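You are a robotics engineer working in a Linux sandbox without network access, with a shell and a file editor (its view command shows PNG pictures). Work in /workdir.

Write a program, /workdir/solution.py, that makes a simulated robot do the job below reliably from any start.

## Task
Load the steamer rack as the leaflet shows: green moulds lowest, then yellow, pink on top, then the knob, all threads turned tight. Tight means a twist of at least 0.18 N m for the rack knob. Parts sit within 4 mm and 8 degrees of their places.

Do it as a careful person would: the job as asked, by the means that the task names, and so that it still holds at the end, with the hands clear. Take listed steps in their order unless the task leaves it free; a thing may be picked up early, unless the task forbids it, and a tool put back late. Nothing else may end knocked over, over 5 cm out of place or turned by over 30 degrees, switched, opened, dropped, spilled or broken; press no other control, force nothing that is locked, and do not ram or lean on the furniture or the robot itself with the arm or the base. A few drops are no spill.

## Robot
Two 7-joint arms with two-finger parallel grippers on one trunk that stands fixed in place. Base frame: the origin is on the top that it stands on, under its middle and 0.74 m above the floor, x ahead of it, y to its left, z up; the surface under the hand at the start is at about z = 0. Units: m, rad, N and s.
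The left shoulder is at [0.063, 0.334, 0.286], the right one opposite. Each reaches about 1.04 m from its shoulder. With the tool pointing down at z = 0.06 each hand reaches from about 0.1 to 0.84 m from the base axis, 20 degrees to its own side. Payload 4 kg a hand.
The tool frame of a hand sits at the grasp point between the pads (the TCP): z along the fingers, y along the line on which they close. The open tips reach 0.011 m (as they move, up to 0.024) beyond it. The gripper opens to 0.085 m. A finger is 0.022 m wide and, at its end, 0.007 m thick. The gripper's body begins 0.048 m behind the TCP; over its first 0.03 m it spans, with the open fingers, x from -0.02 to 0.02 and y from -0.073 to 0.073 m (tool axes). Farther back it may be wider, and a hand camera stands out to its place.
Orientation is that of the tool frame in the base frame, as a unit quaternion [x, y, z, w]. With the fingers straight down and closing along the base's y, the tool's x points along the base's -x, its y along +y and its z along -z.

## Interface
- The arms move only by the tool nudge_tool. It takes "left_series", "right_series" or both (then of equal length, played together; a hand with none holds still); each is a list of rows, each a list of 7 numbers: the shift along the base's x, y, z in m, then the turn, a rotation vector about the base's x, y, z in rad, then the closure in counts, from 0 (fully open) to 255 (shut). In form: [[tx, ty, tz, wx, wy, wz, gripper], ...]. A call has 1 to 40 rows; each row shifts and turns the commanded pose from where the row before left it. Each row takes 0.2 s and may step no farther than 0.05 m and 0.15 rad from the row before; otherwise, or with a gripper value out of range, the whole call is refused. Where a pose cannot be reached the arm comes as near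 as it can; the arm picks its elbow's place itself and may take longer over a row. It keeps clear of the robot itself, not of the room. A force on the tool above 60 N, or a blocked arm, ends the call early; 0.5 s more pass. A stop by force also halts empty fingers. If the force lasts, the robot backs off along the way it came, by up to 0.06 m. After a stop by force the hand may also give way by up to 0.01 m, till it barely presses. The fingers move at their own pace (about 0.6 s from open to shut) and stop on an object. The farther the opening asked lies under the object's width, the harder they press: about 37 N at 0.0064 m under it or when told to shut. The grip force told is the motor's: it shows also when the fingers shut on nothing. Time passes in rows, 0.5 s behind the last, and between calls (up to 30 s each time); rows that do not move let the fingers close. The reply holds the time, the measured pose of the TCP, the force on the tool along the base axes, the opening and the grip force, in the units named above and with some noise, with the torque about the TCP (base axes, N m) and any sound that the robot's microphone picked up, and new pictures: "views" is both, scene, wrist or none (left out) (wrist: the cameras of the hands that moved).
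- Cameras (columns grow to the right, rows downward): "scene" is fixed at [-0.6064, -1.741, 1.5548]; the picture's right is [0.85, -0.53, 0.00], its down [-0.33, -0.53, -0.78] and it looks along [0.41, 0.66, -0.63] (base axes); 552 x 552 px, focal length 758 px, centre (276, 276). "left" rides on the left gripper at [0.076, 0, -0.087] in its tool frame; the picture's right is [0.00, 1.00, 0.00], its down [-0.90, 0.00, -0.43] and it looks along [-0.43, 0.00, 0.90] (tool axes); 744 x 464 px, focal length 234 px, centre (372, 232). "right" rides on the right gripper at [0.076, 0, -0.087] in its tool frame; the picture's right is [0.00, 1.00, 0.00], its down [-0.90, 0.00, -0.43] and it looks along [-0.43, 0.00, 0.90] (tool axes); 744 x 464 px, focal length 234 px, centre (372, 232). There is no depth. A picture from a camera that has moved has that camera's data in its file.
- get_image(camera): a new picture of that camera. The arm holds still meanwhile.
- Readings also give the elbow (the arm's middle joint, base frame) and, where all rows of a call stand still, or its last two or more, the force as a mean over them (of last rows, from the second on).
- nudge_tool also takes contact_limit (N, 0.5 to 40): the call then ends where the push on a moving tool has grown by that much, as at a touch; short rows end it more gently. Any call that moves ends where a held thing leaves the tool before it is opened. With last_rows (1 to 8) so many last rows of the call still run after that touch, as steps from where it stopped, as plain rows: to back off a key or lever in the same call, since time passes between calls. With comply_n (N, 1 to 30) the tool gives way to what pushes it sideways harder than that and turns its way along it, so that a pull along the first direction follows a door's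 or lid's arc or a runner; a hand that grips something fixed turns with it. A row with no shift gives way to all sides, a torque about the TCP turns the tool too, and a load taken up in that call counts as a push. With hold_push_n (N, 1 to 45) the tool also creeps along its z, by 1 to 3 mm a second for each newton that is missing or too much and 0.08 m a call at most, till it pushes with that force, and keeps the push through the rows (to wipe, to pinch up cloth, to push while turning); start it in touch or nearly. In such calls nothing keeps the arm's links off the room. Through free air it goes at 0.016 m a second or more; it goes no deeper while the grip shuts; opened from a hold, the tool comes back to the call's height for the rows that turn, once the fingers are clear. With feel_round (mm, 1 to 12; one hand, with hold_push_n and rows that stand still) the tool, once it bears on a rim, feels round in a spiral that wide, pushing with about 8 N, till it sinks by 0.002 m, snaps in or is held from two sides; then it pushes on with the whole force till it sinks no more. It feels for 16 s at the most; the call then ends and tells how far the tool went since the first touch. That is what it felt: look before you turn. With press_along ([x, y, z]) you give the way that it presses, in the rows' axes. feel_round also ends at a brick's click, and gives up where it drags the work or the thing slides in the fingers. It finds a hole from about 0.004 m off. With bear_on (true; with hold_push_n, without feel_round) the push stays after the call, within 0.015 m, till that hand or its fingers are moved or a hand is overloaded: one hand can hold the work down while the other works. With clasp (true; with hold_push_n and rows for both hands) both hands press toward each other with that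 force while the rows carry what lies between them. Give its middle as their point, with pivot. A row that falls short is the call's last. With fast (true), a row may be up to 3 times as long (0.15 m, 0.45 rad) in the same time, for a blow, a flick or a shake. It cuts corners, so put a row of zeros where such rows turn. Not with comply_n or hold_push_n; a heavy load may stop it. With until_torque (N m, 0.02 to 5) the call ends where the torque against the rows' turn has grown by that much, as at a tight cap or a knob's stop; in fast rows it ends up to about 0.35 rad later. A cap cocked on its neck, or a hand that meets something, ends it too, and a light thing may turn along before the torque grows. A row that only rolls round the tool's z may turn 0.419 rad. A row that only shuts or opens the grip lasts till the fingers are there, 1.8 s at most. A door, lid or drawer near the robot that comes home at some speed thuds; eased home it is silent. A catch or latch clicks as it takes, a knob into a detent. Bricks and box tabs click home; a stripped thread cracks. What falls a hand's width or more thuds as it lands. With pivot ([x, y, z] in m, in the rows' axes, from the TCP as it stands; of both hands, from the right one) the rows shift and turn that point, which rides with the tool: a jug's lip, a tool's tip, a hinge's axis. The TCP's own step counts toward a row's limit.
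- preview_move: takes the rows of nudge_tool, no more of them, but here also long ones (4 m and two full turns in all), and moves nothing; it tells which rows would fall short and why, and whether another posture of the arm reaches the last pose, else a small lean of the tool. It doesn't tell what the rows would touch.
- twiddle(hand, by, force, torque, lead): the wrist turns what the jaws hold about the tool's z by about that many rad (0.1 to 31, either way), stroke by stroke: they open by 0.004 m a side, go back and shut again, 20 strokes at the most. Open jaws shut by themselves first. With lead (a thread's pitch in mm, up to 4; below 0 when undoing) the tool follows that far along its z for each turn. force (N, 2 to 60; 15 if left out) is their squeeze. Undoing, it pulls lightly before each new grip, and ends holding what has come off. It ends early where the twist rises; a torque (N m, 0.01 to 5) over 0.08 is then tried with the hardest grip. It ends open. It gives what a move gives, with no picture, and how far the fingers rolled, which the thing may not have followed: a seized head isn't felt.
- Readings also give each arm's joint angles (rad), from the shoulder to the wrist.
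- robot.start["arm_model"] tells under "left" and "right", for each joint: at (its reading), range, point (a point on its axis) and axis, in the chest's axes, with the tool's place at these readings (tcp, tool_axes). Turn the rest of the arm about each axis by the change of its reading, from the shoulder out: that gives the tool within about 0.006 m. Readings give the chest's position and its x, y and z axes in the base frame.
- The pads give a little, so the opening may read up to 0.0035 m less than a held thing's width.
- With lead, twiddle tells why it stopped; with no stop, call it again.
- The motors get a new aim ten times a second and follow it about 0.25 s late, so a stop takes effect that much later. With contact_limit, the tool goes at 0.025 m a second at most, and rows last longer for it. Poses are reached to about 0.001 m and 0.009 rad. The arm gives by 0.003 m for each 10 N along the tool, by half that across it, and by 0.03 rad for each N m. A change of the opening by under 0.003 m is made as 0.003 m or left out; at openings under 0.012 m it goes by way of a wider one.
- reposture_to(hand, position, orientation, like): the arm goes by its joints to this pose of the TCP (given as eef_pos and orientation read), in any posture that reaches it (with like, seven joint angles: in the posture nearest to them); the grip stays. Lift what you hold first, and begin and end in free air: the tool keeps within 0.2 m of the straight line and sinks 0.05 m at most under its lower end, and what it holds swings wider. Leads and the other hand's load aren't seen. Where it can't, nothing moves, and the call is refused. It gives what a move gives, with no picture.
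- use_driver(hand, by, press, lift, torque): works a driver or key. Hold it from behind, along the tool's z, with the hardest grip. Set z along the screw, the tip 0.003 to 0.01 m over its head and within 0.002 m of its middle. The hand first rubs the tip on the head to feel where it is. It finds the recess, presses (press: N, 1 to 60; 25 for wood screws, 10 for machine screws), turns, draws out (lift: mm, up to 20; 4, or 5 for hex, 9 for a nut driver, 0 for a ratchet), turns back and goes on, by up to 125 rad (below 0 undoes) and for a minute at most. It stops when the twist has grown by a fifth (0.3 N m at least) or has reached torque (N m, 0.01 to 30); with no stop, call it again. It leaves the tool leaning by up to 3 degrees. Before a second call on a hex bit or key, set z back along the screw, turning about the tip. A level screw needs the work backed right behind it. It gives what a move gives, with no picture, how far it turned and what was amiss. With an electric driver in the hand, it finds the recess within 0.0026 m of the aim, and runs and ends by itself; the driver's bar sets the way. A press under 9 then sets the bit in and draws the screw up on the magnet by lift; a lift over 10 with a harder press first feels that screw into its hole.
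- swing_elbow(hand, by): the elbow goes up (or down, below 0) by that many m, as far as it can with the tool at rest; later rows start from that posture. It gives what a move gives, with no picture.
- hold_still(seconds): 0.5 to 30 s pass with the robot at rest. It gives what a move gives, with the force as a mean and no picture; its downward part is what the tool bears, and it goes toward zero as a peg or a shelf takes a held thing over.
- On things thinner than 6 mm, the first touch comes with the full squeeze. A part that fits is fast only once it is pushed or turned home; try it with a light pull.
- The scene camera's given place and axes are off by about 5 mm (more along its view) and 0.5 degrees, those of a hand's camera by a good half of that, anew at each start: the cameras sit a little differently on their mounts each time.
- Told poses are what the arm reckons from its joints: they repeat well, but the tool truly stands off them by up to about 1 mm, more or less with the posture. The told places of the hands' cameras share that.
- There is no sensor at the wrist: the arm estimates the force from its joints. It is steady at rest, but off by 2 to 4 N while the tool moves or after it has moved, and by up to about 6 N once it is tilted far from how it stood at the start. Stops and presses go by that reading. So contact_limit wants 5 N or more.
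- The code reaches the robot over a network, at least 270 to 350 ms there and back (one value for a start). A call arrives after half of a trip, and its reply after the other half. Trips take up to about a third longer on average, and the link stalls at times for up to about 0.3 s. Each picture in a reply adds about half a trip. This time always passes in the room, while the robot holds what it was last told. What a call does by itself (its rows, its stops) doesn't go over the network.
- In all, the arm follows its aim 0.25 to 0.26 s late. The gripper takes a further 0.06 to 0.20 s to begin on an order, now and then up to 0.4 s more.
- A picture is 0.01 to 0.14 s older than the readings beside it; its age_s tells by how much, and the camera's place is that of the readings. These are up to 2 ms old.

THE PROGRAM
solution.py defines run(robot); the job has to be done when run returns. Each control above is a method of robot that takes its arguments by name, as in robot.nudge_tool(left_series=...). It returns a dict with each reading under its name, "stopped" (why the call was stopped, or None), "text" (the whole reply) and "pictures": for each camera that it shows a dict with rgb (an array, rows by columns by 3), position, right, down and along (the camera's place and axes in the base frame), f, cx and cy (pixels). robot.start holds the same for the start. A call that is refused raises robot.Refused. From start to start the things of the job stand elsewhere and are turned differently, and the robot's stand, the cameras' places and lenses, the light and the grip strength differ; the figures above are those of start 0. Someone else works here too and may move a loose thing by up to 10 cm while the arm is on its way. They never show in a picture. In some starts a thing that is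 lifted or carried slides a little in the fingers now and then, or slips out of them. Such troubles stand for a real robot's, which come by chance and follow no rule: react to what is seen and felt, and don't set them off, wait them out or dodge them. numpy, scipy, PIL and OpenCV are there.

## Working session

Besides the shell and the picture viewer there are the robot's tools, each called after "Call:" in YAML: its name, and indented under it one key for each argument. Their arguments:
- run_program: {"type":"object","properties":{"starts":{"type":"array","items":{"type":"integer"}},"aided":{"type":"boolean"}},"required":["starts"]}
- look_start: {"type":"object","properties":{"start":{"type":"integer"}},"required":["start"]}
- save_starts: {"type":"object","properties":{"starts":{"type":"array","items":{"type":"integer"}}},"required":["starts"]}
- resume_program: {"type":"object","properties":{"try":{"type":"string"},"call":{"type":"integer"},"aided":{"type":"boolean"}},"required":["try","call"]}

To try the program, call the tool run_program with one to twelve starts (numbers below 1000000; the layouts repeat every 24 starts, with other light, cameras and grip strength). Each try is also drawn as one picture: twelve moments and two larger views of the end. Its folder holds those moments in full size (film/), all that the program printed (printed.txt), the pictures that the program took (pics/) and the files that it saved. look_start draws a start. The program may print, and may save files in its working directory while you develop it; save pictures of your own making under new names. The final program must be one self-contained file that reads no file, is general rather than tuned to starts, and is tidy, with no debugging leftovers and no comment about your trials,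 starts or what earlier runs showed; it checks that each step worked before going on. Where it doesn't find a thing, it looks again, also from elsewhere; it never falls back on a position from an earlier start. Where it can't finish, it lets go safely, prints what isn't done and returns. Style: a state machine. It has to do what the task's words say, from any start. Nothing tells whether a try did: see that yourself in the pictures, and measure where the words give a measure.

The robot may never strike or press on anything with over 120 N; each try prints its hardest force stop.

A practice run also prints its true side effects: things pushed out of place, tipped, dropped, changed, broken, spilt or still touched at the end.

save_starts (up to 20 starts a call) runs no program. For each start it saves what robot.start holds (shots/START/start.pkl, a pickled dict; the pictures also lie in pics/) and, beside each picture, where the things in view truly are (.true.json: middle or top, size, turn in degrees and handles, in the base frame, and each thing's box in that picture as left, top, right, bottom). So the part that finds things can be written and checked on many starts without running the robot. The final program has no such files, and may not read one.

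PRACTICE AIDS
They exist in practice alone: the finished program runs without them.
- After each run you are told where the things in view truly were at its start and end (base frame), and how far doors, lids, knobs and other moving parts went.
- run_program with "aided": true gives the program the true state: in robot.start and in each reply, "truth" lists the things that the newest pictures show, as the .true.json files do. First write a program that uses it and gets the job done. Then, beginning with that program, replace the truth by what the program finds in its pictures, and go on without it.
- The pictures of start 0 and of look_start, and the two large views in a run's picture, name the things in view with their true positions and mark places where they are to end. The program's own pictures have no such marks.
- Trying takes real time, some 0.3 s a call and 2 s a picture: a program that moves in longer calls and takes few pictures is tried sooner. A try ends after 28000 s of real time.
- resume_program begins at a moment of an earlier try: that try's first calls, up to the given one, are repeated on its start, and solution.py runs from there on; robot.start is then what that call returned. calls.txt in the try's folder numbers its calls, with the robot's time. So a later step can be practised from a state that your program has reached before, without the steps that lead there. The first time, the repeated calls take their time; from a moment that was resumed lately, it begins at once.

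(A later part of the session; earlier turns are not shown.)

```bash
cd /workdir; ls; wc -l src/*.py dev/*.py; cat src/a_head.py src/b_kin.py
```

```text
dev
pics
runs
shots
solution.py
src
start0
summ.py
summ2.py
   123 src/a_head.py
   198 src/b_kin.py
   320 src/c_arm.py
   133 src/d_vision.py
   116 src/e_fit.py
   202 src/f_plan.py
   403 src/g_job.py
    66 dev/ba1.py
    42 dev/base.py
    67 dev/dbg.py
    36 dev/e1.py
    37 dev/e2.py
    18 dev/e3.py
    28 dev/e4.py
     6 dev/e5.py
    15 dev/e6.py
    32 dev/e7.py
    16 dev/kin0.py
    12 dev/layouts.py
    13 dev/mont.py
    37 dev/off.py
    11 dev/show.py
    54 dev/sim.py
    26 dev/t_ba.py
    14 dev/t_col.py
    14 dev/t_det.py
     9 dev/t_knob.py
     9 dev/t_mask.py
    34 dev/t_plan.py
    41 dev/t_prof.py
    14 dev/t_rod.py
    23 dev/t_survey.py
     6 dev/t_x.py
    25 dev/vis.py
  2200 total
"""Loads the steamer rack as its leaflet shows.

Order of work: plate, three green moulds, spacer, plate, three yellow moulds, spacer, plate,
three pink moulds, knob.  Every part is round, so it is found and measured by fitting circles
to the hand cameras' pictures.  Every move is first played through on a model of arms and room.
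Lengths are in m and angles in rad, in the base frame unless a comment says otherwise.
"""
import math
from collections import Counter
from dataclasses import dataclass, field, replace

import cv2
import numpy as np
from scipy.optimize import least_squares
from scipy.spatial.transform import Rotation

TAU = 2 * math.pi
UP = np.array([0.0, 0.0, 1.0])

# ---------------------------------------------------------------------------------- the parts

MOULD_COLOURS = ("green", "yellow", "pink")          # from the lowest tier to the top one
RADIUS = {"mould": 0.026, "plate": 0.075, "spacer": 0.011, "knob": 0.019, "foot": 0.07}
HEIGHT = {"mould": 0.034, "plate": 0.020, "spacer": 0.026, "knob": 0.040, "foot": 0.162}
TRAY_FLOOR = 0.004
SHEET = 0.003                                        # thickness of a plate
HUB_RADIUS, BORE_RADIUS, ROD_RADIUS = 0.012, 0.00575, 0.005
HOLE_RADIUS, HOLE_OFFSET = 0.023, 0.046
VENT_RADIUS = 0.0027
VENTS = ((0.034, 0.0), (0.048, 0.0), (0.062, 0.0), (0.066, 0.2443), (0.066, -0.2443))
COLLAR_TOP = 0.034                                   # the lowest plate rests here
TIER = HEIGHT["plate"] + HEIGHT["spacer"]
MOULD_SEAT = 0.019                                   # a seated mould's rim above its plate's underside
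ROD_TOP = HEIGHT["foot"]


class Trouble(Exception):
    """A step did not work out; the state machine decides what to do about it."""


@dataclass(eq=False)
class Part:
    kind: str
    xy: np.ndarray
    base: float = 0.0                                # height of its underside
    yaw: float = 0.0                                 # plates: the way from the hub to a hole
    colour: str = ""
    views: list = field(default_factory=list)        # pictures taken since it has stood there

    @property
    def top(self):
        return self.base + HEIGHT[self.kind]

    @property
    def racked(self):
        """Whether it is up on the rack, and not on the table or a tray."""
        return self.base > 0.012

    @property
    def name(self):
        return f"{self.colour} {self.kind}".strip()


# ------------------------------------------------------------------------------ small geometry

def wrap(angle, period=TAU):
    return (angle + period / 2) % period - period / 2


def heading(angle):
    return np.stack([np.cos(angle), np.sin(angle)], -1)


def bearing(vector):
    return np.arctan2(vector[..., 1], vector[..., 0])


def length(vector):
    return np.linalg.norm(vector, axis=-1)


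def turn(axis, angle):
    """Rotation matrices about the x (0), y (1) or z (2) axis."""
    angle = np.asarray(angle, float)
    i, j = (axis + 1) % 3, (axis + 2) % 3
    matrix = np.zeros(angle.shape + (3, 3))
    matrix[..., axis, axis] = 1
    matrix[..., i, i] = matrix[..., j, j] = np.cos(angle)
    matrix[..., j, i] = np.sin(angle)
    matrix[..., i, j] = -np.sin(angle)
    return matrix


def transposed(matrix):
    return np.swapaxes(matrix, -1, -2)


def tool_axes(pose):
    """A pose is (x, y, z, azimuth, tilt).  The fingers close level and across the azimuth; the
    wrist leans by the tilt towards the azimuth, and the camera is on the side away from it."""
    return turn(2, pose[..., 3]) @ turn(1, pose[..., 4]) @ np.diag([-1.0, 1.0, -1.0])


def resample(corners, step, swing, ease=False):
    """Poses along a polyline of poses, at most about `step` and `swing` apart."""
    corners = np.asarray(corners, float)
    delta = np.diff(corners, axis=0)
    cost = np.maximum(length(delta[:, :3]) / step, length(delta[:, 3:]) / swing) + 1e-9
    reach = np.r_[0, np.cumsum(cost)]
    share = np.linspace(0, 1, math.ceil(reach[-1] * (1.5 if ease else 1)) + 1)
    if ease:
        share = share * share * (3 - 2 * share)
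    return np.stack([np.interp(share * reach[-1], reach, column) for column in corners.T], -1)


def raised(pose, by):
    return pose + np.array([0, 0, by, 0, 0])


def turned(pose, by):
    return pose + np.array([0, 0, 0, by, 0])


# ---------------------------------------------------------------------------------- kinematics

class Kinematics:
    """One arm's chain.  All methods take whole arrays of postures or poses."""

    def __init__(self, model, chest):
        self.at = np.array(model["at"])
        self.points = np.array(model["point"]) + chest
        self.axes = np.array(model["axis"]) / length(np.array(model["axis"]))[:, None]
        self.tcp = np.array(model["tcp"]) + chest
        self.tool = np.array(model["tool_axes"]).T
        self.low, self.high = np.array(model["range"]).T
        self.cross = np.array([np.cross(np.eye(3), axis) for axis in self.axes])
        joints, axes, tcp, self.upright_tool = self.forward(np.zeros(7))
        self.sense = np.sign(axes.sum(1))
        self.shoulder = np.r_[joints[0, :2], joints[1, 2]]
        self.upper, self.fore, self.reach = np.diff(np.r_[joints[[1, 3, 5], 2], tcp[2]])

    def forward(self, q):
        """Joint points, joint axes, TCP and tool axes."""
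        angle = (q - self.at)[..., None, None]
        turns = np.eye(3) + np.sin(angle) * self.cross + (1 - np.cos(angle)) * (self.cross @ self.cross)
        frame = np.broadcast_to(np.eye(3), q.shape[:-1] + (3, 3))
        point = np.broadcast_to(self.points[0], q.shape[:-1] + (3,))
        joints, axes = [], []
        for i, link in enumerate(np.diff(np.vstack([self.points, self.tcp]), axis=0)):
            joints.append(point)
            axes.append(frame @ self.axes[i])
            frame = frame @ turns[..., i, :, :]
            point = point + frame @ link
        return np.stack(joints, -2), np.stack(axes, -2), point, frame @ self.tool

    def jacobian(self, q):
        """The tool's motion for each joint (7 by 6), the elbow's rise for each, TCP and tool axes."""
        joints, hinges, tcp, tool = self.forward(q)
        rise = np.cross(hinges, joints[..., 3:4, :] - joints)[..., 2] * (np.arange(7) < 3)
        return np.concatenate([np.cross(hinges, tcp[..., None, :] - joints), hinges], -1), rise, tcp, tool

    def step(self, q, position, axes):
        """The least joint change towards a tool pose, as the arm itself makes it, and the miss."""
        jacobian, _, tcp, tool = self.jacobian(q)
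        miss = np.concatenate([position - tcp, 0.5 * np.cross(transposed(tool), transposed(axes)).sum(-2)], -1)
        weights = np.linalg.solve(transposed(jacobian) @ jacobian + 1e-5 * np.eye(6), miss[..., None])
        return q + (jacobian @ weights)[..., 0], length(miss)

    def follow(self, q, poses):
        """The postures that rows along these poses lead through; NaN once the arm falls short."""
        track = []
        for position, axes in zip(poses[:, :3], tool_axes(poses)):
            moved, miss = self.step(self.step(q, position, axes)[0], position, axes)
            q = np.where(((miss < 0.02) & (np.abs(moved - q).max(-1) < 0.4))[..., None], moved, np.nan)
            track.append(q)
        return np.array(track)

    def swings(self, q):
        """The postures on the elbow's way down and on its way up, with the tool at rest.

        They are NaN near the top of its circle, from where it might go down on either side."""
        _, _, position, axes = self.forward(q)
        way, q = np.array([-1.0, 1.0])[:, None], np.stack([q, q])
        track, going, before = [], True, None
        for _ in range(14):
            jacobian, rise, _, _ = self.jacobian(q)
            free = np.linalg.svd(jacobian)[0][..., -1]
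            rate = (free * rise).sum(-1)
            free *= (way * np.sign(rate))[..., None]
            going = going & (np.abs(rate) > 0.012) & (before is None or (free * before).sum(-1) > 0)
            track.append(np.where(going[..., None], q, np.nan))
            q, before = self.step(q + 0.17 * free, position, axes)[0], free
        return np.array(track)

    def postures(self, poses):
        """For each pose, postures over a range of elbow places; NaN where there is none."""
        position, axes = poses[:, None, :3], tool_axes(poses)[:, None]
        span = position - self.reach * axes[..., 2] - self.shoulder
        far = length(span)[..., None]
        along = (self.upper ** 2 - self.fore ** 2 + far ** 2) / (2 * far)
        side = np.cross(span, UP)
        side /= length(side)[..., None] + 1e-9
        swivel = np.radians(np.arange(-96, 97, 12))[:, None]
        ring = np.cos(swivel) * np.cross(side, span / far) + np.sin(swivel) * side
        elbow = span / far * along + np.sqrt(np.maximum(self.upper ** 2 - along ** 2, 0)) * ring
        q1, q2 = bearing(elbow), np.arccos(np.clip(elbow[..., 2] / length(elbow), -1, 1))
        frame = turn(2, q1) @ turn(1, q2)
        fore = (transposed(frame) @ (span - elbow)[..., None])[..., 0]
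        q3, q4 = bearing(fore), np.arccos(np.clip(fore[..., 2] / length(fore), -1, 1))
        rest = transposed(frame @ turn(2, q3) @ turn(1, q4)) @ axes @ self.upright_tool.T
        q5, q6 = bearing(rest[..., 2]), np.arccos(np.clip(rest[..., 2, 2], -1, 1))
        q7 = np.arctan2(rest[..., 2, 1], -rest[..., 2, 0])
        q = np.stack([q1, q2, q3, q4, q5, q6, q7], -1) * self.sense
        for _ in range(3):
            q, miss = self.step(q, position, axes)
        return np.where((miss < 0.002)[..., None], q, np.nan)

    def slack(self, q):
        """The angle that each joint has left to its limit; the elbow may go closer to being folded."""
        return np.minimum(q - self.low, self.high + 0.1 * (np.arange(7) == 3) - q)

    def elbow_height(self, q):
        return self.forward(q)[0][..., 3, 2]

    def links(self, q):
        """Balls (x, y, z, radius) that cover upper arm and forearm, and the tool's pose."""
        joints, _, tcp, tool = self.forward(q)
        shoulder, elbow, wrist = (joints[..., i, None, :] for i in (1, 3, 5))
        centres = np.concatenate([shoulder + np.array([[0.4], [0.6], [0.8], [1]]) * (elbow - shoulder),
                                  elbow + np.array([[0.25], [0.5], [0.75], [1]]) * (wrist - elbow)], -2)
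        radii = np.broadcast_to([0.05, 0.05, 0.055, 0.065, 0.052, 0.048, 0.048, 0.055], centres.shape[:-1])
        return np.concatenate([centres, radii[..., None]], -1), tcp, tool


# ------------------------------------------------------------------------- the hand's own shape

CAMERA = np.array([0.076, 0.0, -0.087])              # tool frame
FULLY_OPEN = 0.085
PAD_HALF_WIDTH = 0.011
WRIST_BALLS = np.array([(0, 0, -0.25, 0.047), (0, 0, -0.2, 0.047), (0, 0, -0.145, 0.043),
                        (0.055, 0.025, -0.17, 0.025), (0.055, -0.025, -0.17, 0.025)])
BRACKET_BALLS = np.array([(0.077, 0, -0.1, 0.022), (-0.04, 0, -0.105, 0.024)])


def finger_reach(opening):
    """How far the finger tips stand beyond the TCP: they swing out as they close."""
    return math.sqrt(0.057 ** 2 - (opening / 2 - 0.005) ** 2) - 0.0321


def finger_balls(opening):
    """Balls (x, y, z, radius) in the tool frame that cover the fingers and the palm."""
    pad, tip = opening / 2, finger_reach(opening)
    balls = [(x, pad + 0.004, tip - z, 0.004) for x in (-0.0075, 0, 0.0075)
             for z in (0.0035, 0.011, 0.019, 0.027, 0.035)]
    balls += [(0, pad + 0.008, tip - z, 0.007) for z in (0.011, 0.021, 0.031)]
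    for x in (-0.011, 0, 0.011):
        balls += [(x, pad + y, tip - 0.044, 0.009) for y in (0.009, 0.022)]
        balls += [(x, y, z, 0.008) for y, z in np.linspace((pad + 0.008, tip - 0.053), (0.014, -0.08), 4)]
    for x in (-0.005, 0.005):
        balls += [(x, y, z, 0.01) for y, z in np.linspace((pad + 0.028, tip - 0.052), (0.062, -0.072), 3)]
    balls += [(0, 0.008, -0.06, 0.013), (0, 0.024, -0.076, 0.014), (0, 0.042, -0.084, 0.013)]
    balls = np.array(balls)
    return np.vstack([balls, balls * (1, -1, 1, 1)])


def carried(balls, position, axes):
    """Tool-frame balls in the base frame, for any number of tool poses."""
    centres = position[..., None, :] + balls[:, :3] @ transposed(axes)
    return np.concatenate([centres, np.broadcast_to(balls[:, 3:], centres.shape[:-1] + (1,))], -1)


# ------------------------------------------------------------------------------------ the room

def post_gap(balls, posts):
    """Each ball's distance from the nearest upright cylinder (x, y, radius, bottom, top)."""
    gap = np.full(balls.shape[:-1], np.inf)
    for x, y, radius, bottom, top in posts:
        out = np.hypot(balls[..., 0] - x, balls[..., 1] - y) - radius
        over = np.maximum(balls[..., 2] - top, bottom - balls[..., 2])
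        gap = np.minimum(gap, np.hypot(np.maximum(out, 0), np.maximum(over, 0))
                         + np.minimum(np.maximum(out, over), 0))
    return gap - balls[..., 3]


def ball_gap(balls, others):
    apart = length(balls[..., :, None, :3] - others[..., None, :, :3]) - others[..., None, :, 3]
    return apart.min(-1) - balls[..., 3]


class Room:
    """The shelf overhead, the two walls, the leaflet and the robot's camera mast.

    Until the trays have been seen, walls and leaflet are taken to be as near as they can be."""
    SHELF_UNDERSIDE = 0.675
    MAST = ((0.04, 0, 0.025, 0, 1.2), (0, 0, 0.06, 0, 0.15), (0.06, 0, 0.045, 0.13, 0.19),
            (-0.05, 0, 0.05, 0.13, 0.2))
    CLUTTER = 0.06                                   # nothing loose on the table is higher

    def __init__(self):
        self.shelf_front, self.back_wall, self.side_wall = 0.255, 0.64, 0.41
        self.leaflet_front, self.leaflet_side = 0.39, -0.08

    def fit_round(self, parts):
        """The plates' tray stands in the corner of the walls, the leaflet behind the moulds."""
        plates = np.mean([part.xy for part in parts if part.kind == "plate"], axis=0)
        self.shelf_front = max(self.shelf_front, plates[0])
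        self.back_wall = max(self.back_wall, plates[0] + 0.37)
        self.side_wall = max([self.side_wall, plates[1] + 0.31] + [part.xy[1] + 0.055 for part in parts])
        far_row = sorted(part.xy[0] for part in parts if part.kind == "mould")[-3:]
        self.leaflet_front = max(self.leaflet_front, min(far_row, default=0) + 0.055)
        self.leaflet_side = min(self.leaflet_side, plates[1] - 0.37)

    def gap(self, balls):
        x, y, z, radius = np.moveaxis(balls, -1, 0)
        before, below = self.shelf_front - x, self.SHELF_UNDERSIDE - z
        shelf = np.where((before > 0) & (below > 0), np.hypot(before, below), np.maximum(before, below))
        leaflet = np.maximum.reduce([0.89 * (self.leaflet_front + 0.5 * z - x), z - 0.27, y - self.leaflet_side])
        nearest = np.minimum.reduce([shelf, leaflet, self.back_wall - x, self.side_wall - y])
        return np.minimum(nearest - radius, post_gap(balls, self.MAST))
```

```bash
cd /workdir; cat src/c_arm.py src/f_plan.py
```

```text
# ------------------------------------------------------------------------------- moving an arm

ARM_MARGIN = 0.012                                   # least distance of a link from anything
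JOINT_MARGIN = 0.22                                  # least angle left to a joint limit
AMPLE = 0.7                                          # more ease than this is no better
SWING_COST = 0.04
CRUISE = ROD_TOP + 0.055                             # the empty hand travels at least this high
PARKING = {"left": ((0.27, 0.3), (0.33, 0.3)), "right": ((0.1, -0.56), (0.2, -0.58))}


@dataclass
class Reach:
    """Postures that the arm can be in at the end of some legs, each with what it costs to get
    there and the rise of the elbow before each leg."""
    q: np.ndarray
    cost: np.ndarray
    rises: np.ndarray

    def take(self, which):
        return Reach(self.q[which], self.cost[which], self.rises[which])

    def thinned(self):
        """Without the postures that are close to a cheaper one."""
        kept, left = [], np.argsort(self.cost)
        while len(left):
            kept.append(left[0])
            left = left[length(self.q[left] - self.q[left[0]]) > 0.14]
        return self.take(kept)


def legs_of(path):
    """Cuts a path of the hand into short legs, between which the elbow may be swung."""
    poses = resample(path, 0.035, 0.15)
    cuts = np.linspace(0, len(poses) - 1, math.ceil((len(poses) - 1) / 5) + 1).round().astype(int)
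    return [poses[a:b + 1] for a, b in zip(cuts, cuts[1:])]


def strain(ease):
    return np.maximum(AMPLE - ease, 0) ** 2


class Arm:
    """One arm: its readings, its clearance in the room, and its moves.

    The hand goes exactly along the rows that it is given, while the elbow drifts along.  The shelf
    is too low for the elbow, so it is swung aside, with the hand at rest, wherever that is needed."""

    def __init__(self, robot, side, readings, room):
        self.robot, self.side, self.readings, self.room = robot, side, readings, room
        self.kin = Kinematics(robot.start["arm_model"][side], np.array(robot.start["chest position"]))
        self.column = (*self.kin.shoulder[:2], 0.05, 0, 0.34)
        self.other = None
        self.aim = self.position, self.axes          # the commanded pose
        self.closure = 0
        self.mount = np.zeros(6)                     # the camera's true place on its mount
        self.random = np.random.default_rng(0)

    @property
    def q(self):
        return np.array(self.readings[self.side + "_joint angles"])

    @property
    def position(self):
        return np.array(self.readings[self.side + "_eef_pos"])

    @property
    def axes(self):
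        return Rotation.from_quat(self.readings[self.side + "_orientation"]).as_matrix()

    @property
    def opening(self):
        return self.readings[self.side + "_opening"]

    @property
    def pose(self):
        """The commanded pose as (x, y, z, azimuth, tilt)."""
        position, axes = self.aim
        azimuth = bearing(axes[:, 1]) - math.pi / 2
        return np.r_[position, azimuth, math.atan2(-axes[:2, 2] @ heading(azimuth), -axes[2, 2])]

    def holds(self, width):
        return self.readings[self.side + "_finger_force"] > 6 and abs(self.opening - width) < 0.008

    # -- clearance

    def outline(self):
        """A few balls that cover the whole arm as it stands now."""
        links, tcp, tool = self.kin.links(self.q)
        hand = np.vstack([WRIST_BALLS, BRACKET_BALLS, (0, 0.035, -0.06, 0.045), (0, -0.035, -0.06, 0.045),
                          (0, 0, -0.01, 0.055)])
        return np.vstack([links, carried(hand, tcp, tool)])

    def surroundings_gap(self, balls, posts):
        return np.minimum.reduce([self.room.gap(balls), ball_gap(balls, self.other.outline()),
                                  post_gap(balls, [self.column, self.other.column, *posts])])

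    def eases(self, q, posts):
        """How freely each joint and each piece of arm and wrist stands in these postures.

        Below 0 a margin is broken."""
        valid = np.isfinite(q).all(-1)
        links, tcp, tool = self.kin.links(q[valid])
        wrist = carried(WRIST_BALLS, tcp, tool)
        gaps = self.surroundings_gap(np.concatenate([links, wrist], -2), [post for post in posts if post[4] > 0.1])
        gaps[:, :8] = np.minimum(gaps[:, :8], links[..., 2] - links[..., 3] - Room.CLUTTER)
        gaps[:, 8:] = np.minimum(gaps[:, 8:], ball_gap(wrist, links[:, :3]))
        eases = np.full(valid.shape + (7 + gaps.shape[1],), -10.0)
        eases[valid] = np.hstack([(self.kin.slack(q[valid]) - JOINT_MARGIN) / 0.3, (gaps - ARM_MARGIN) / 0.03])
        return eases

    def standing_ease(self, poses, posts):
        """The ease at each pose with the best place of the elbow, however the rolling joints are wound."""
        return np.delete(self.eases(self.kin.postures(poses), posts), [0, 2, 4, 6], -1).min(-1).max(-1)

    def hand_gap(self, poses, opening, posts, load=()):
        """The clearance of the fingers, and of what they hold, at each pose."""
        balls = np.vstack([finger_balls(opening), BRACKET_BALLS, *load])
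        return self.surroundings_gap(carried(balls, poses[..., :3], tool_axes(poses)), posts).min(-1)

    # -- planning

    def here(self):
        return Reach(self.q[None], np.zeros(1), np.zeros((1, 0)))

    def rehearse(self, reach, legs, posts, floor=0.0):
        """Plays legs through on the model, with every swing before each; None if there is no way.

        What stands too tight at the outset may stay so for the first legs, but get no worse."""
        outset = np.minimum(self.eases(reach.q, posts).max(0) - 0.05 - floor, 0)
        for count, leg in enumerate(legs):
            least = floor + outset * (count < 2)
            swung = self.kin.swings(reach.q)[1:]
            eases = self.eases(swung, posts)
            free = np.logical_and.accumulate((eases >= least).all(-1))
            origin, swung = np.nonzero(free)[2], swung[free]
            rises = self.kin.elbow_height(swung) - self.kin.elbow_height(reach.q)[origin]
            costs = SWING_COST + 0.1 * np.abs(rises) + 0.2 * np.maximum.accumulate(strain(eases.min(-1)))[free]
            worth = np.abs(rises) > 0.012
            origin = np.r_[np.arange(len(reach.q)), origin[worth]]
            reach = Reach(np.vstack([reach.q, swung[worth]]), reach.cost[origin] + np.r_[0 * reach.cost, costs[worth]],
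                          np.column_stack([reach.rises[origin], np.r_[0 * reach.cost, rises[worth]]])).thinned()
            track = self.kin.follow(reach.q, leg)
            eases = self.eases(track, posts)
            reach.q, reach.cost = track[-1], reach.cost + 0.005 * len(leg) + strain(eases.min(-1)).mean(0)
            reach = reach.take((eases >= least).all((0, 2)))
            if len(reach.q) == 0:
                return None
        return reach

    def bearing_change(self, start, end):
        """By how much the arm turns about its column between two places."""
        return bearing(end[:2] - self.kin.shoulder[:2]) - bearing(start[:2] - self.kin.shoulder[:2])

    def wound_by(self, twist):
        """About where the last joint gets to, if the hand is turned by this much against the arm."""
        return self.q[6] - self.kin.sense[6] * twist

    def paths(self, start, end, level, ramp):
        """Paths of the hand between two poses: round the arm's column, wider round it, and straight.

        Over the share `ramp` of the way at each end the hand goes to and from the level."""
        share = np.linspace(0, 1, 10)[:, None]
        column = self.kin.shoulder[:2]
        angle = bearing(start[:2] - column) + share[:, 0] * self.bearing_change(start, end)
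        radius = length(start[:2] - column) * (1 - share) + length(end[:2] - column) * share
        for bulge in (0, 0.09, None):
            path = start + share * (end - start)
            if bulge is not None:
                path[:, :2] = column + (radius + bulge * np.sin(math.pi * share)) * heading(angle)
            path[:, 2] = np.interp(share[:, 0], (0, ramp, 1 - ramp, 1), (start[2], level, level, end[2])) if ramp else level
            yield np.vstack([start, path, end])

    def travel_paths(self, end, detours):
        """Paths of the empty hand to a pose, either way round for the wrist; the likeliest first."""
        start = self.pose
        swing = self.bearing_change(start, end)
        twist = wrap(end[3] - start[3] - swing)
        twists = sorted((twist, twist - math.copysign(TAU, twist)), key=lambda by: abs(self.wound_by(by)))
        ends = [np.r_[end[:3], start[3] + swing + by, end[4]] for by in twists if abs(self.wound_by(by)) < 4]
        level = max(CRUISE, (start[2] + end[2]) / 2)
        for ramp in (1 / 3, 0):
            for end in ends:
                for path in self.paths(start, end, level, ramp):
                    yield path
                    if abs(end[3] - start[3] - swing) > 1 and max(start[4], end[4]) > 0.2:
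                        yield path * np.where(np.arange(5) == 4, np.clip(np.abs(np.linspace(-2.5, 2.5, len(path))) - 1, 0, 1)[:, None], 1)
        for _ in range(detours):
            end = ends[self.random.integers(len(ends))]
            path = next(self.paths(start, end, level, self.random.choice((0, 1 / 3))))
            hump = np.r_[0, np.sin(np.linspace(0, math.pi, len(path) - 2)), 0]
            path = path + hump[:, None] * self.random.normal(0, (0.1, 0.1, 0.03, 0.7, 0.35))
            yield path

    def find_way(self, end, posts, detours=0):
        """Legs for the empty hand to a pose, and the postures it can end in; or None."""
        least = min(ARM_MARGIN, self.hand_gap(self.pose, self.opening, posts) - 0.002)
        lowest = min(self.pose[2], end[2]) - 0.002
        for path in self.travel_paths(end, detours):
            poses = resample(path, 0.015, 0.1)
            if (path[:, 2].min() >= lowest and self.standing_ease(path[2:-2], posts).min() >= min(0, self.eases(self.q, posts).min())
                    and self.hand_gap(poses, self.opening, posts).min() >= least):
                reach = self.rehearse(self.here(), legs_of(path), posts)
                if reach:
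                    return legs_of(path), reach
        return None

    def anyhow_at(self, pose, posts):
        """As find_way, for an arm that might be anywhere beforehand."""
        q = wrap(self.kin.postures(pose[None])[0])
        q = q[self.eases(q, posts).min(-1) >= 0]
        return ([], Reach(q, np.zeros(len(q)), np.zeros((len(q), 0)))) if len(q) else None

    # -- moves

    def call(self, control, **arguments):
        try:
            self.readings.update(control(**arguments))
        except self.robot.Refused as refusal:
            raise Trouble(f"the {self.side} arm refused a move: {refusal}") from refusal
        if self.readings["stopped"]:
            self.aim = self.position, self.axes
        return self.readings["stopped"]

    def rows(self, poses):
        positions = np.vstack([self.aim[0], poses[:, :3]])
        axes = np.concatenate([self.aim[1][None], tool_axes(poses)])
        turns = Rotation.from_matrix(axes[1:] @ transposed(axes[:-1])).as_rotvec()
        return [[*map(float, row), self.closure] for row in np.hstack([np.diff(positions, axis=0), turns])]

    def glide(self, *corners, step=0.03, swing=0.13, **options):
        """Moves the tool through these poses; gives the reason if it was stopped on the way."""
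        corners = np.vstack([self.pose, *corners])
        corners[:, 3] = np.unwrap(corners[:, 3])
        poses = resample(corners, step, swing, ease=True)[1:]
        for piece in np.array_split(poses, math.ceil(len(poses) / 40)):
            rows = self.rows(piece)
            self.aim = piece[-1, :3], tool_axes(piece[-1])
            stopped = self.call(self.robot.nudge_tool, **{self.side + "_series": rows}, **options)
            if stopped:
                return stopped
        return None

    def move(self, *corners, **options):
        """A glide through free air, which has to arrive."""
        stopped = self.glide(*corners, **options)
        if stopped or length(self.position - self.aim[0]) > 0.006:
            self.aim = self.position, self.axes
            raise Trouble(f"the {self.side} hand did not arrive: {stopped or 'it fell short'}")

    def swing(self, rise):
        if self.call(self.robot.swing_elbow, hand=self.side, by=float(rise)):
            raise Trouble(f"the {self.side} elbow was stopped: {self.readings['stopped']}")

    def go(self, legs, posts, ahead=()):
        """Goes along these legs, and leaves the elbow where it is needed for the legs ahead."""
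        legs, swings = list(legs), 0
        while legs or ahead:
            reach = self.rehearse(self.here(), [*legs, *ahead], posts, floor=-0.2)
            if reach is None or swings > 4:
                raise Trouble(f"the {self.side} arm has no room to go on")
            rises = reach.rises[(reach.cost + 0.05 * swings * (reach.rises[:, 0] != 0)).argmin()]
            if rises[0]:
                self.swing(rises[0])
                swings += 1
            elif legs:
                count = min(np.r_[np.flatnonzero(rises), len(legs), 4])
                self.move(*(leg[1:] for leg in legs[:count]))
                legs, swings = legs[count:], 0
            else:
                break

    def set_opening(self, opening):
        self.closure = int(np.clip(round(255 * (1 - opening / FULLY_OPEN)), 0, 255))
        self.call(self.robot.nudge_tool, **{self.side + "_series": [[0.0] * 6 + [self.closure]]})

    def twiddle(self, by, lead):
        """Turns what is between the fingers clockwise; gives the reason if it ended early."""
        stopped = self.call(self.robot.twiddle, hand=self.side, by=by, lead=lead)
        self.aim = self.position, self.axes
        return stopped

    def rise(self, posts):
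        """Lifts the hand straight up, clear of the parts round it."""
        pose = self.pose
        top = max([Room.CLUTTER] + [top for x, y, radius, _, top in posts if length(pose[:2] - (x, y)) < radius + 0.08])
        if pose[2] < top + 0.04:
            self.glide(raised(pose, top + 0.04 - pose[2]), contact_limit=15)

    def shot(self):
        return Shot(self, self.robot.get_image(camera=self.side)["pictures"][self.side])

    # -- places to stand

    def stand_at(self, poses, posts, dislike):
        """Takes the empty hand to the least disliked of these poses that it finds a way to."""
        ease = np.minimum(self.standing_ease(poses, posts), (self.hand_gap(poses, self.opening, posts) - ARM_MARGIN) / 0.03)
        order = [k for k in np.argsort(dislike + 2 * strain(ease)) if ease[k] >= 0]
        for detours in (0, 12):
            for pose in poses[order[:10]]:
                way = self.find_way(pose, posts, detours)
                if way:
                    return self.go(way[0], posts)
        raise Trouble(f"the {self.side} arm finds no way to where it should stand")

    def stand_over(self, eye, azimuth, posts):
        """Brings the camera to this point, looking down, with the hand near this azimuth."""
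        poses = np.array([(0, 0, 0, azimuth + by, tilt) for by in np.arange(12) * TAU / 12 for tilt in (0.1, 0.3)])
        poses[:, :3] = eye - tool_axes(poses) @ CAMERA
        self.stand_at(poses, posts, np.abs(wrap(poses[:, 3] - azimuth)))

    def park(self, posts):
        """Folds the arm away to its own side of the table."""
        places = np.array(PARKING[self.side])
        if length(places - self.position[:2]).min() > 0.02 or self.position[2] < CRUISE - 0.02:
            start = self.pose
            poses = np.array([(*place, CRUISE, start[3] + self.bearing_change(start, place) + by, 0)
                              for place in places for by in (0, 0.7, -0.7, 1.4, -1.4)])
            self.stand_at(poses, posts, 0.1 * np.arange(len(poses)))


# ---------------------------------------------------------------------------- planning a transfer

WIDTH = {"mould": 0.052, "plate": 0.0235, "spacer": 0.022, "knob": 0.037}        # where it is gripped
GRIP_DEPTH = {"mould": 0.011, "plate": 0.0145, "spacer": 0.011, "knob": 0.015}    # finger tips below its top
PLAY = 0.016                                         # the fingers open by this much more than the width
ANY_TILT = np.radians([10, 20, 30, 40, 50])
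THREADING_TILT = np.radians([38])                    # the camera then looks down the bore, at the rod
RACK_TILTS = {"mould": ANY_TILT, "plate": THREADING_TILT, "spacer": THREADING_TILT, "knob": np.zeros(1)}
AZIMUTHS = np.radians(np.arange(-180, 180, 15))
HAND_MARGIN = 0.003
STROKE = 2.97                                        # how far the hand rolls at a time to turn the knob
LIFT = 0.07                                          # a carried part then clears all loose ones
OVER_ROD = ROD_TOP + 0.025


def posts_of(parts):
    """Upright cylinders (x, y, radius, bottom, top) that cover these parts."""
    posts = []
    for part in parts:
        if part.kind == "foot":
            posts.append((*part.xy, ROD_RADIUS, 0, ROD_TOP))
        elif part.kind == "plate":
            posts += [(*part.xy, HUB_RADIUS, 0, part.top), (*part.xy, RADIUS["plate"], -1, part.base - 0.005)]
        else:
            posts.append((*part.xy, RADIUS[part.kind], 0, part.top))
    return posts


def holes(plate):
    return plate.xy + HOLE_OFFSET * heading(plate.yaw + np.arange(3) * TAU / 3)


def seated_mould(plate, xy, colour):
    return Part("mould", xy, plate.base + MOULD_SEAT - HEIGHT["mould"], colour=colour)


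def grip_pose(part, azimuth, tilt):
    """The pose in which the pads bear on the top of this part's side."""
    azimuth, tilt = np.broadcast_arrays(azimuth, tilt)
    tip, depth = finger_reach(WIDTH[part.kind]), GRIP_DEPTH[part.kind]
    back = tip * np.sin(tilt) - np.minimum(2 / 3 * depth * np.tan(tilt), PAD_HALF_WIDTH * np.cos(tilt))
    z = part.top - depth + tip * np.cos(tilt) + PAD_HALF_WIDTH * np.sin(tilt)
    return np.concatenate([part.xy + back[..., None] * heading(azimuth), np.stack([z, azimuth, tilt], -1)], -1)


def grips(part, azimuths, tilts):
    return grip_pose(part, *np.meshgrid(azimuths, tilts)).reshape(-1, 5)


def sighting_pose(xy, pose):
    """This pose, moved sideways till the camera is straight above a place."""
    return np.r_[xy - (tool_axes(pose) @ CAMERA)[:2], pose[2:]]


def look_pose(part, grip):
    """Where the hand stops to look at a part before it takes it in this grip."""
    return sighting_pose(part.xy, raised(grip, 0.05))


def way_out(goal, place):
    """The pose above a place in which the finger tips are clear again."""
    return raised(place, max((OVER_ROD if goal.racked else 0) - goal.top + GRIP_DEPTH[goal.kind], 0.06))


def covering_balls(part):
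    if part.kind == "plate":
        balls = np.column_stack([0.066 * heading(np.arange(16) * TAU / 16), np.tile((0.01, 0.014), (16, 1))])
    else:
        balls = np.array([(0, 0, HEIGHT[part.kind] / 2, math.hypot(RADIUS[part.kind], HEIGHT[part.kind] / 2))])
    return balls + (*part.xy, part.base, 0)


def load_balls(part, grip):
    """Balls in the tool frame that cover the part when it is held in this grip."""
    balls = covering_balls(part)
    balls[:, :3] = (balls[:, :3] - grip[:3]) @ tool_axes(grip)
    return balls


@dataclass
class Transfer:
    """How one arm takes a part to its goal.  The poses are those of the hand."""
    arm: Arm
    part: Part
    goal: Part
    pick: np.ndarray
    carry: np.ndarray                                # from above the pick to above the place
    place: np.ndarray
    travel: list = None                              # legs to the look before the pick
    cost: float = np.inf

    def taking(self):
        """The leg from the look at the part till it is lifted."""
        look = look_pose(self.part, self.pick)
        return resample([look, raised(self.pick, look[2] - self.pick[2]), self.pick, self.carry[0]], 0.035, 0.15)

    def placing(self):
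        """The leg from above the place till the hand is clear again."""
        hover, place = self.carry[-1], self.place
        corners = [hover, place]
        if self.goal.kind == "knob" and self.goal.racked:
            corners = [hover, sighting_pose(self.goal.xy, hover), hover, place, turned(place, -STROKE), place]
        return resample(corners + [way_out(self.goal, place)], 0.035, 0.2)

    def legs(self):
        return [self.taking(), *legs_of(self.carry), self.placing()]


def carry_paths(arm, part, goal, pick, place):
    """Paths from above the pick to above the place, the lowest first."""
    lift = pick[2] - part.base
    low = OVER_ROD if goal.racked and goal.kind != "mould" else max(LIFT, goal.top + 0.027)
    for top, ramp in ((low, 4 / 9), (max(low, OVER_ROD), 1 / 3), (max(low, OVER_ROD), 0)):
        yield from arm.paths(raised(pick, LIFT - part.base), raised(place, top - goal.base), top + lift, ramp)


def grip_ease(arm, part, poses, posts):
    """How freely hand and arm can come down to each of these grips of a part."""
    descent = poses + np.linspace(0, 0.09, 7)[:, None, None] * (0, 0, 1, 0, 0)
    gap = np.minimum(arm.hand_gap(descent, WIDTH[part.kind] + PLAY, posts).min(0),
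                     arm.hand_gap(poses, WIDTH[part.kind], posts))
    ease = (gap - HAND_MARGIN) / 0.008
    roomy = ease >= 0
    if roomy.any():
        ease[roomy] = np.minimum(ease[roomy], arm.standing_ease(poses[roomy], posts))
    return ease


def grip_pairs(arm, part, goal, posts):
    """Pairs of a pick and a place that each have room, with a first guess at their cost."""
    tilts = RACK_TILTS[part.kind] if goal.racked else ANY_TILT
    keyed = part.kind == "plate"                     # the other parts may be turned at will
    picks, places = grips(part, AZIMUTHS, tilts), grips(goal, AZIMUTHS + (goal.yaw - part.yaw) * keyed, tilts)
    pick_ease, place_ease = grip_ease(arm, part, picks, posts), grip_ease(arm, goal, places, posts)
    looks = np.array([look_pose(part, pick) for pick in picks])
    pick_ease = np.minimum(pick_ease, arm.standing_ease(looks, posts))
    pick_ease[arm.hand_gap(looks, WIDTH[part.kind] + PLAY, posts) < ARM_MARGIN] = -1
    swing = arm.bearing_change(part.xy, goal.xy)
    pairs = []
    for i in np.flatnonzero(pick_ease >= 0):
        wound = wrap(arm.wound_by(picks[i, 3] - arm.pose[3] - arm.bearing_change(arm.pose, part.xy)))
        for j in np.flatnonzero((place_ease >= 0) & (places[:, 4] == picks[i, 4])):
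            twist = wrap(places[j, 3] - picks[i, 3] - swing)
            if keyed and abs(wrap(part.yaw + swing + twist - goal.yaw, TAU / 3)) > 0.01:
                continue
            for extra in (twist, twist - math.copysign(TAU, twist)):
                roll = wound + arm.wound_by(extra) - arm.q[6]
                rolls = [wound, roll] + [roll + arm.wound_by(-STROKE) - arm.q[6]] * (goal.kind == "knob" and goal.racked)
                cost = 0.05 * abs(extra) + 0.3 * picks[i, 4] + strain(pick_ease[i]) + strain(place_ease[j])
                guess = cost + 0.05 * abs(wound - arm.q[6]) + 0.4 * max(np.abs(rolls).max() - 2.3, 0)
                place = np.r_[places[j, :3], picks[i, 3] + swing + extra, places[j, 4]]
                pairs.append((guess, cost, (i, len(picks) + j), picks[i], place))
    return pairs


def plan_transfer(arm, part, goal, posts, patience, travel=True):
    """The best way found for this arm to take the part to its goal, or None.

    Without `travel`, the arm is taken to be at the part already, in any plain posture."""
    pairs, tried, ways, best = grip_pairs(arm, part, goal, posts), Counter(), {}, None
    with_part = posts + posts_of([part])
    detours = 8 if patience > 50 else 0
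    while pairs and patience > 0:
        index = min(range(len(pairs)), key=lambda k: pairs[k][0] + 0.06 * sum(tried[end] for end in pairs[k][2]))
        guess, cost, ends, pick, place = pairs.pop(index)
        if best and best.cost < guess + 0.9:
            break
        tried.update(ends)
        patience -= 4 if best else 1
        if ends[0] not in ways:
            look = look_pose(part, pick)
            ways[ends[0]] = arm.find_way(look, with_part, detours) if travel else arm.anyhow_at(look, with_part)
        if ways[ends[0]] is None:
            pairs = [pair for pair in pairs if pair[2][0] != ends[0]]
            continue
        legs, reach = ways[ends[0]]
        rehearsed = 0
        for rank, carry in enumerate(carry_paths(arm, part, goal, pick, place)):
            if (arm.standing_ease(carry, posts).min() < 0 or arm.hand_gap(
                    resample(carry, 0.012, 0.1), WIDTH[part.kind], posts, [load_balls(part, pick)]).min() < 2 * HAND_MARGIN):
                continue
            transfer = Transfer(arm, part, goal, pick, carry, place, legs)
            end = arm.rehearse(reach, transfer.legs(), posts)
            rehearsed += 1
            if end:
                transfer.cost = cost + 0.02 * rank + end.cost.min()
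                best = transfer if best is None or transfer.cost < best.cost else best
            if end or rehearsed == 2:
                break
    return best


def handiest_yaw(arm, foot, posts):
    """The turn of the plates in which this arm gets at all holes best; as drawn, if that will do."""
    def merit(yaw):
        plate = Part("plate", foot.xy, COLLAR_TOP, yaw)
        moulds = [seated_mould(plate, xy, "") for xy in holes(plate)]
        return min(AMPLE, *(grip_ease(arm, mould, grips(mould, AZIMUTHS, ANY_TILT), posts).max()
                            for mould in moulds)) - 0.3 * abs(yaw)
    return max(np.radians([0, 20, -20, 40, -40, 60]), key=merit)
```

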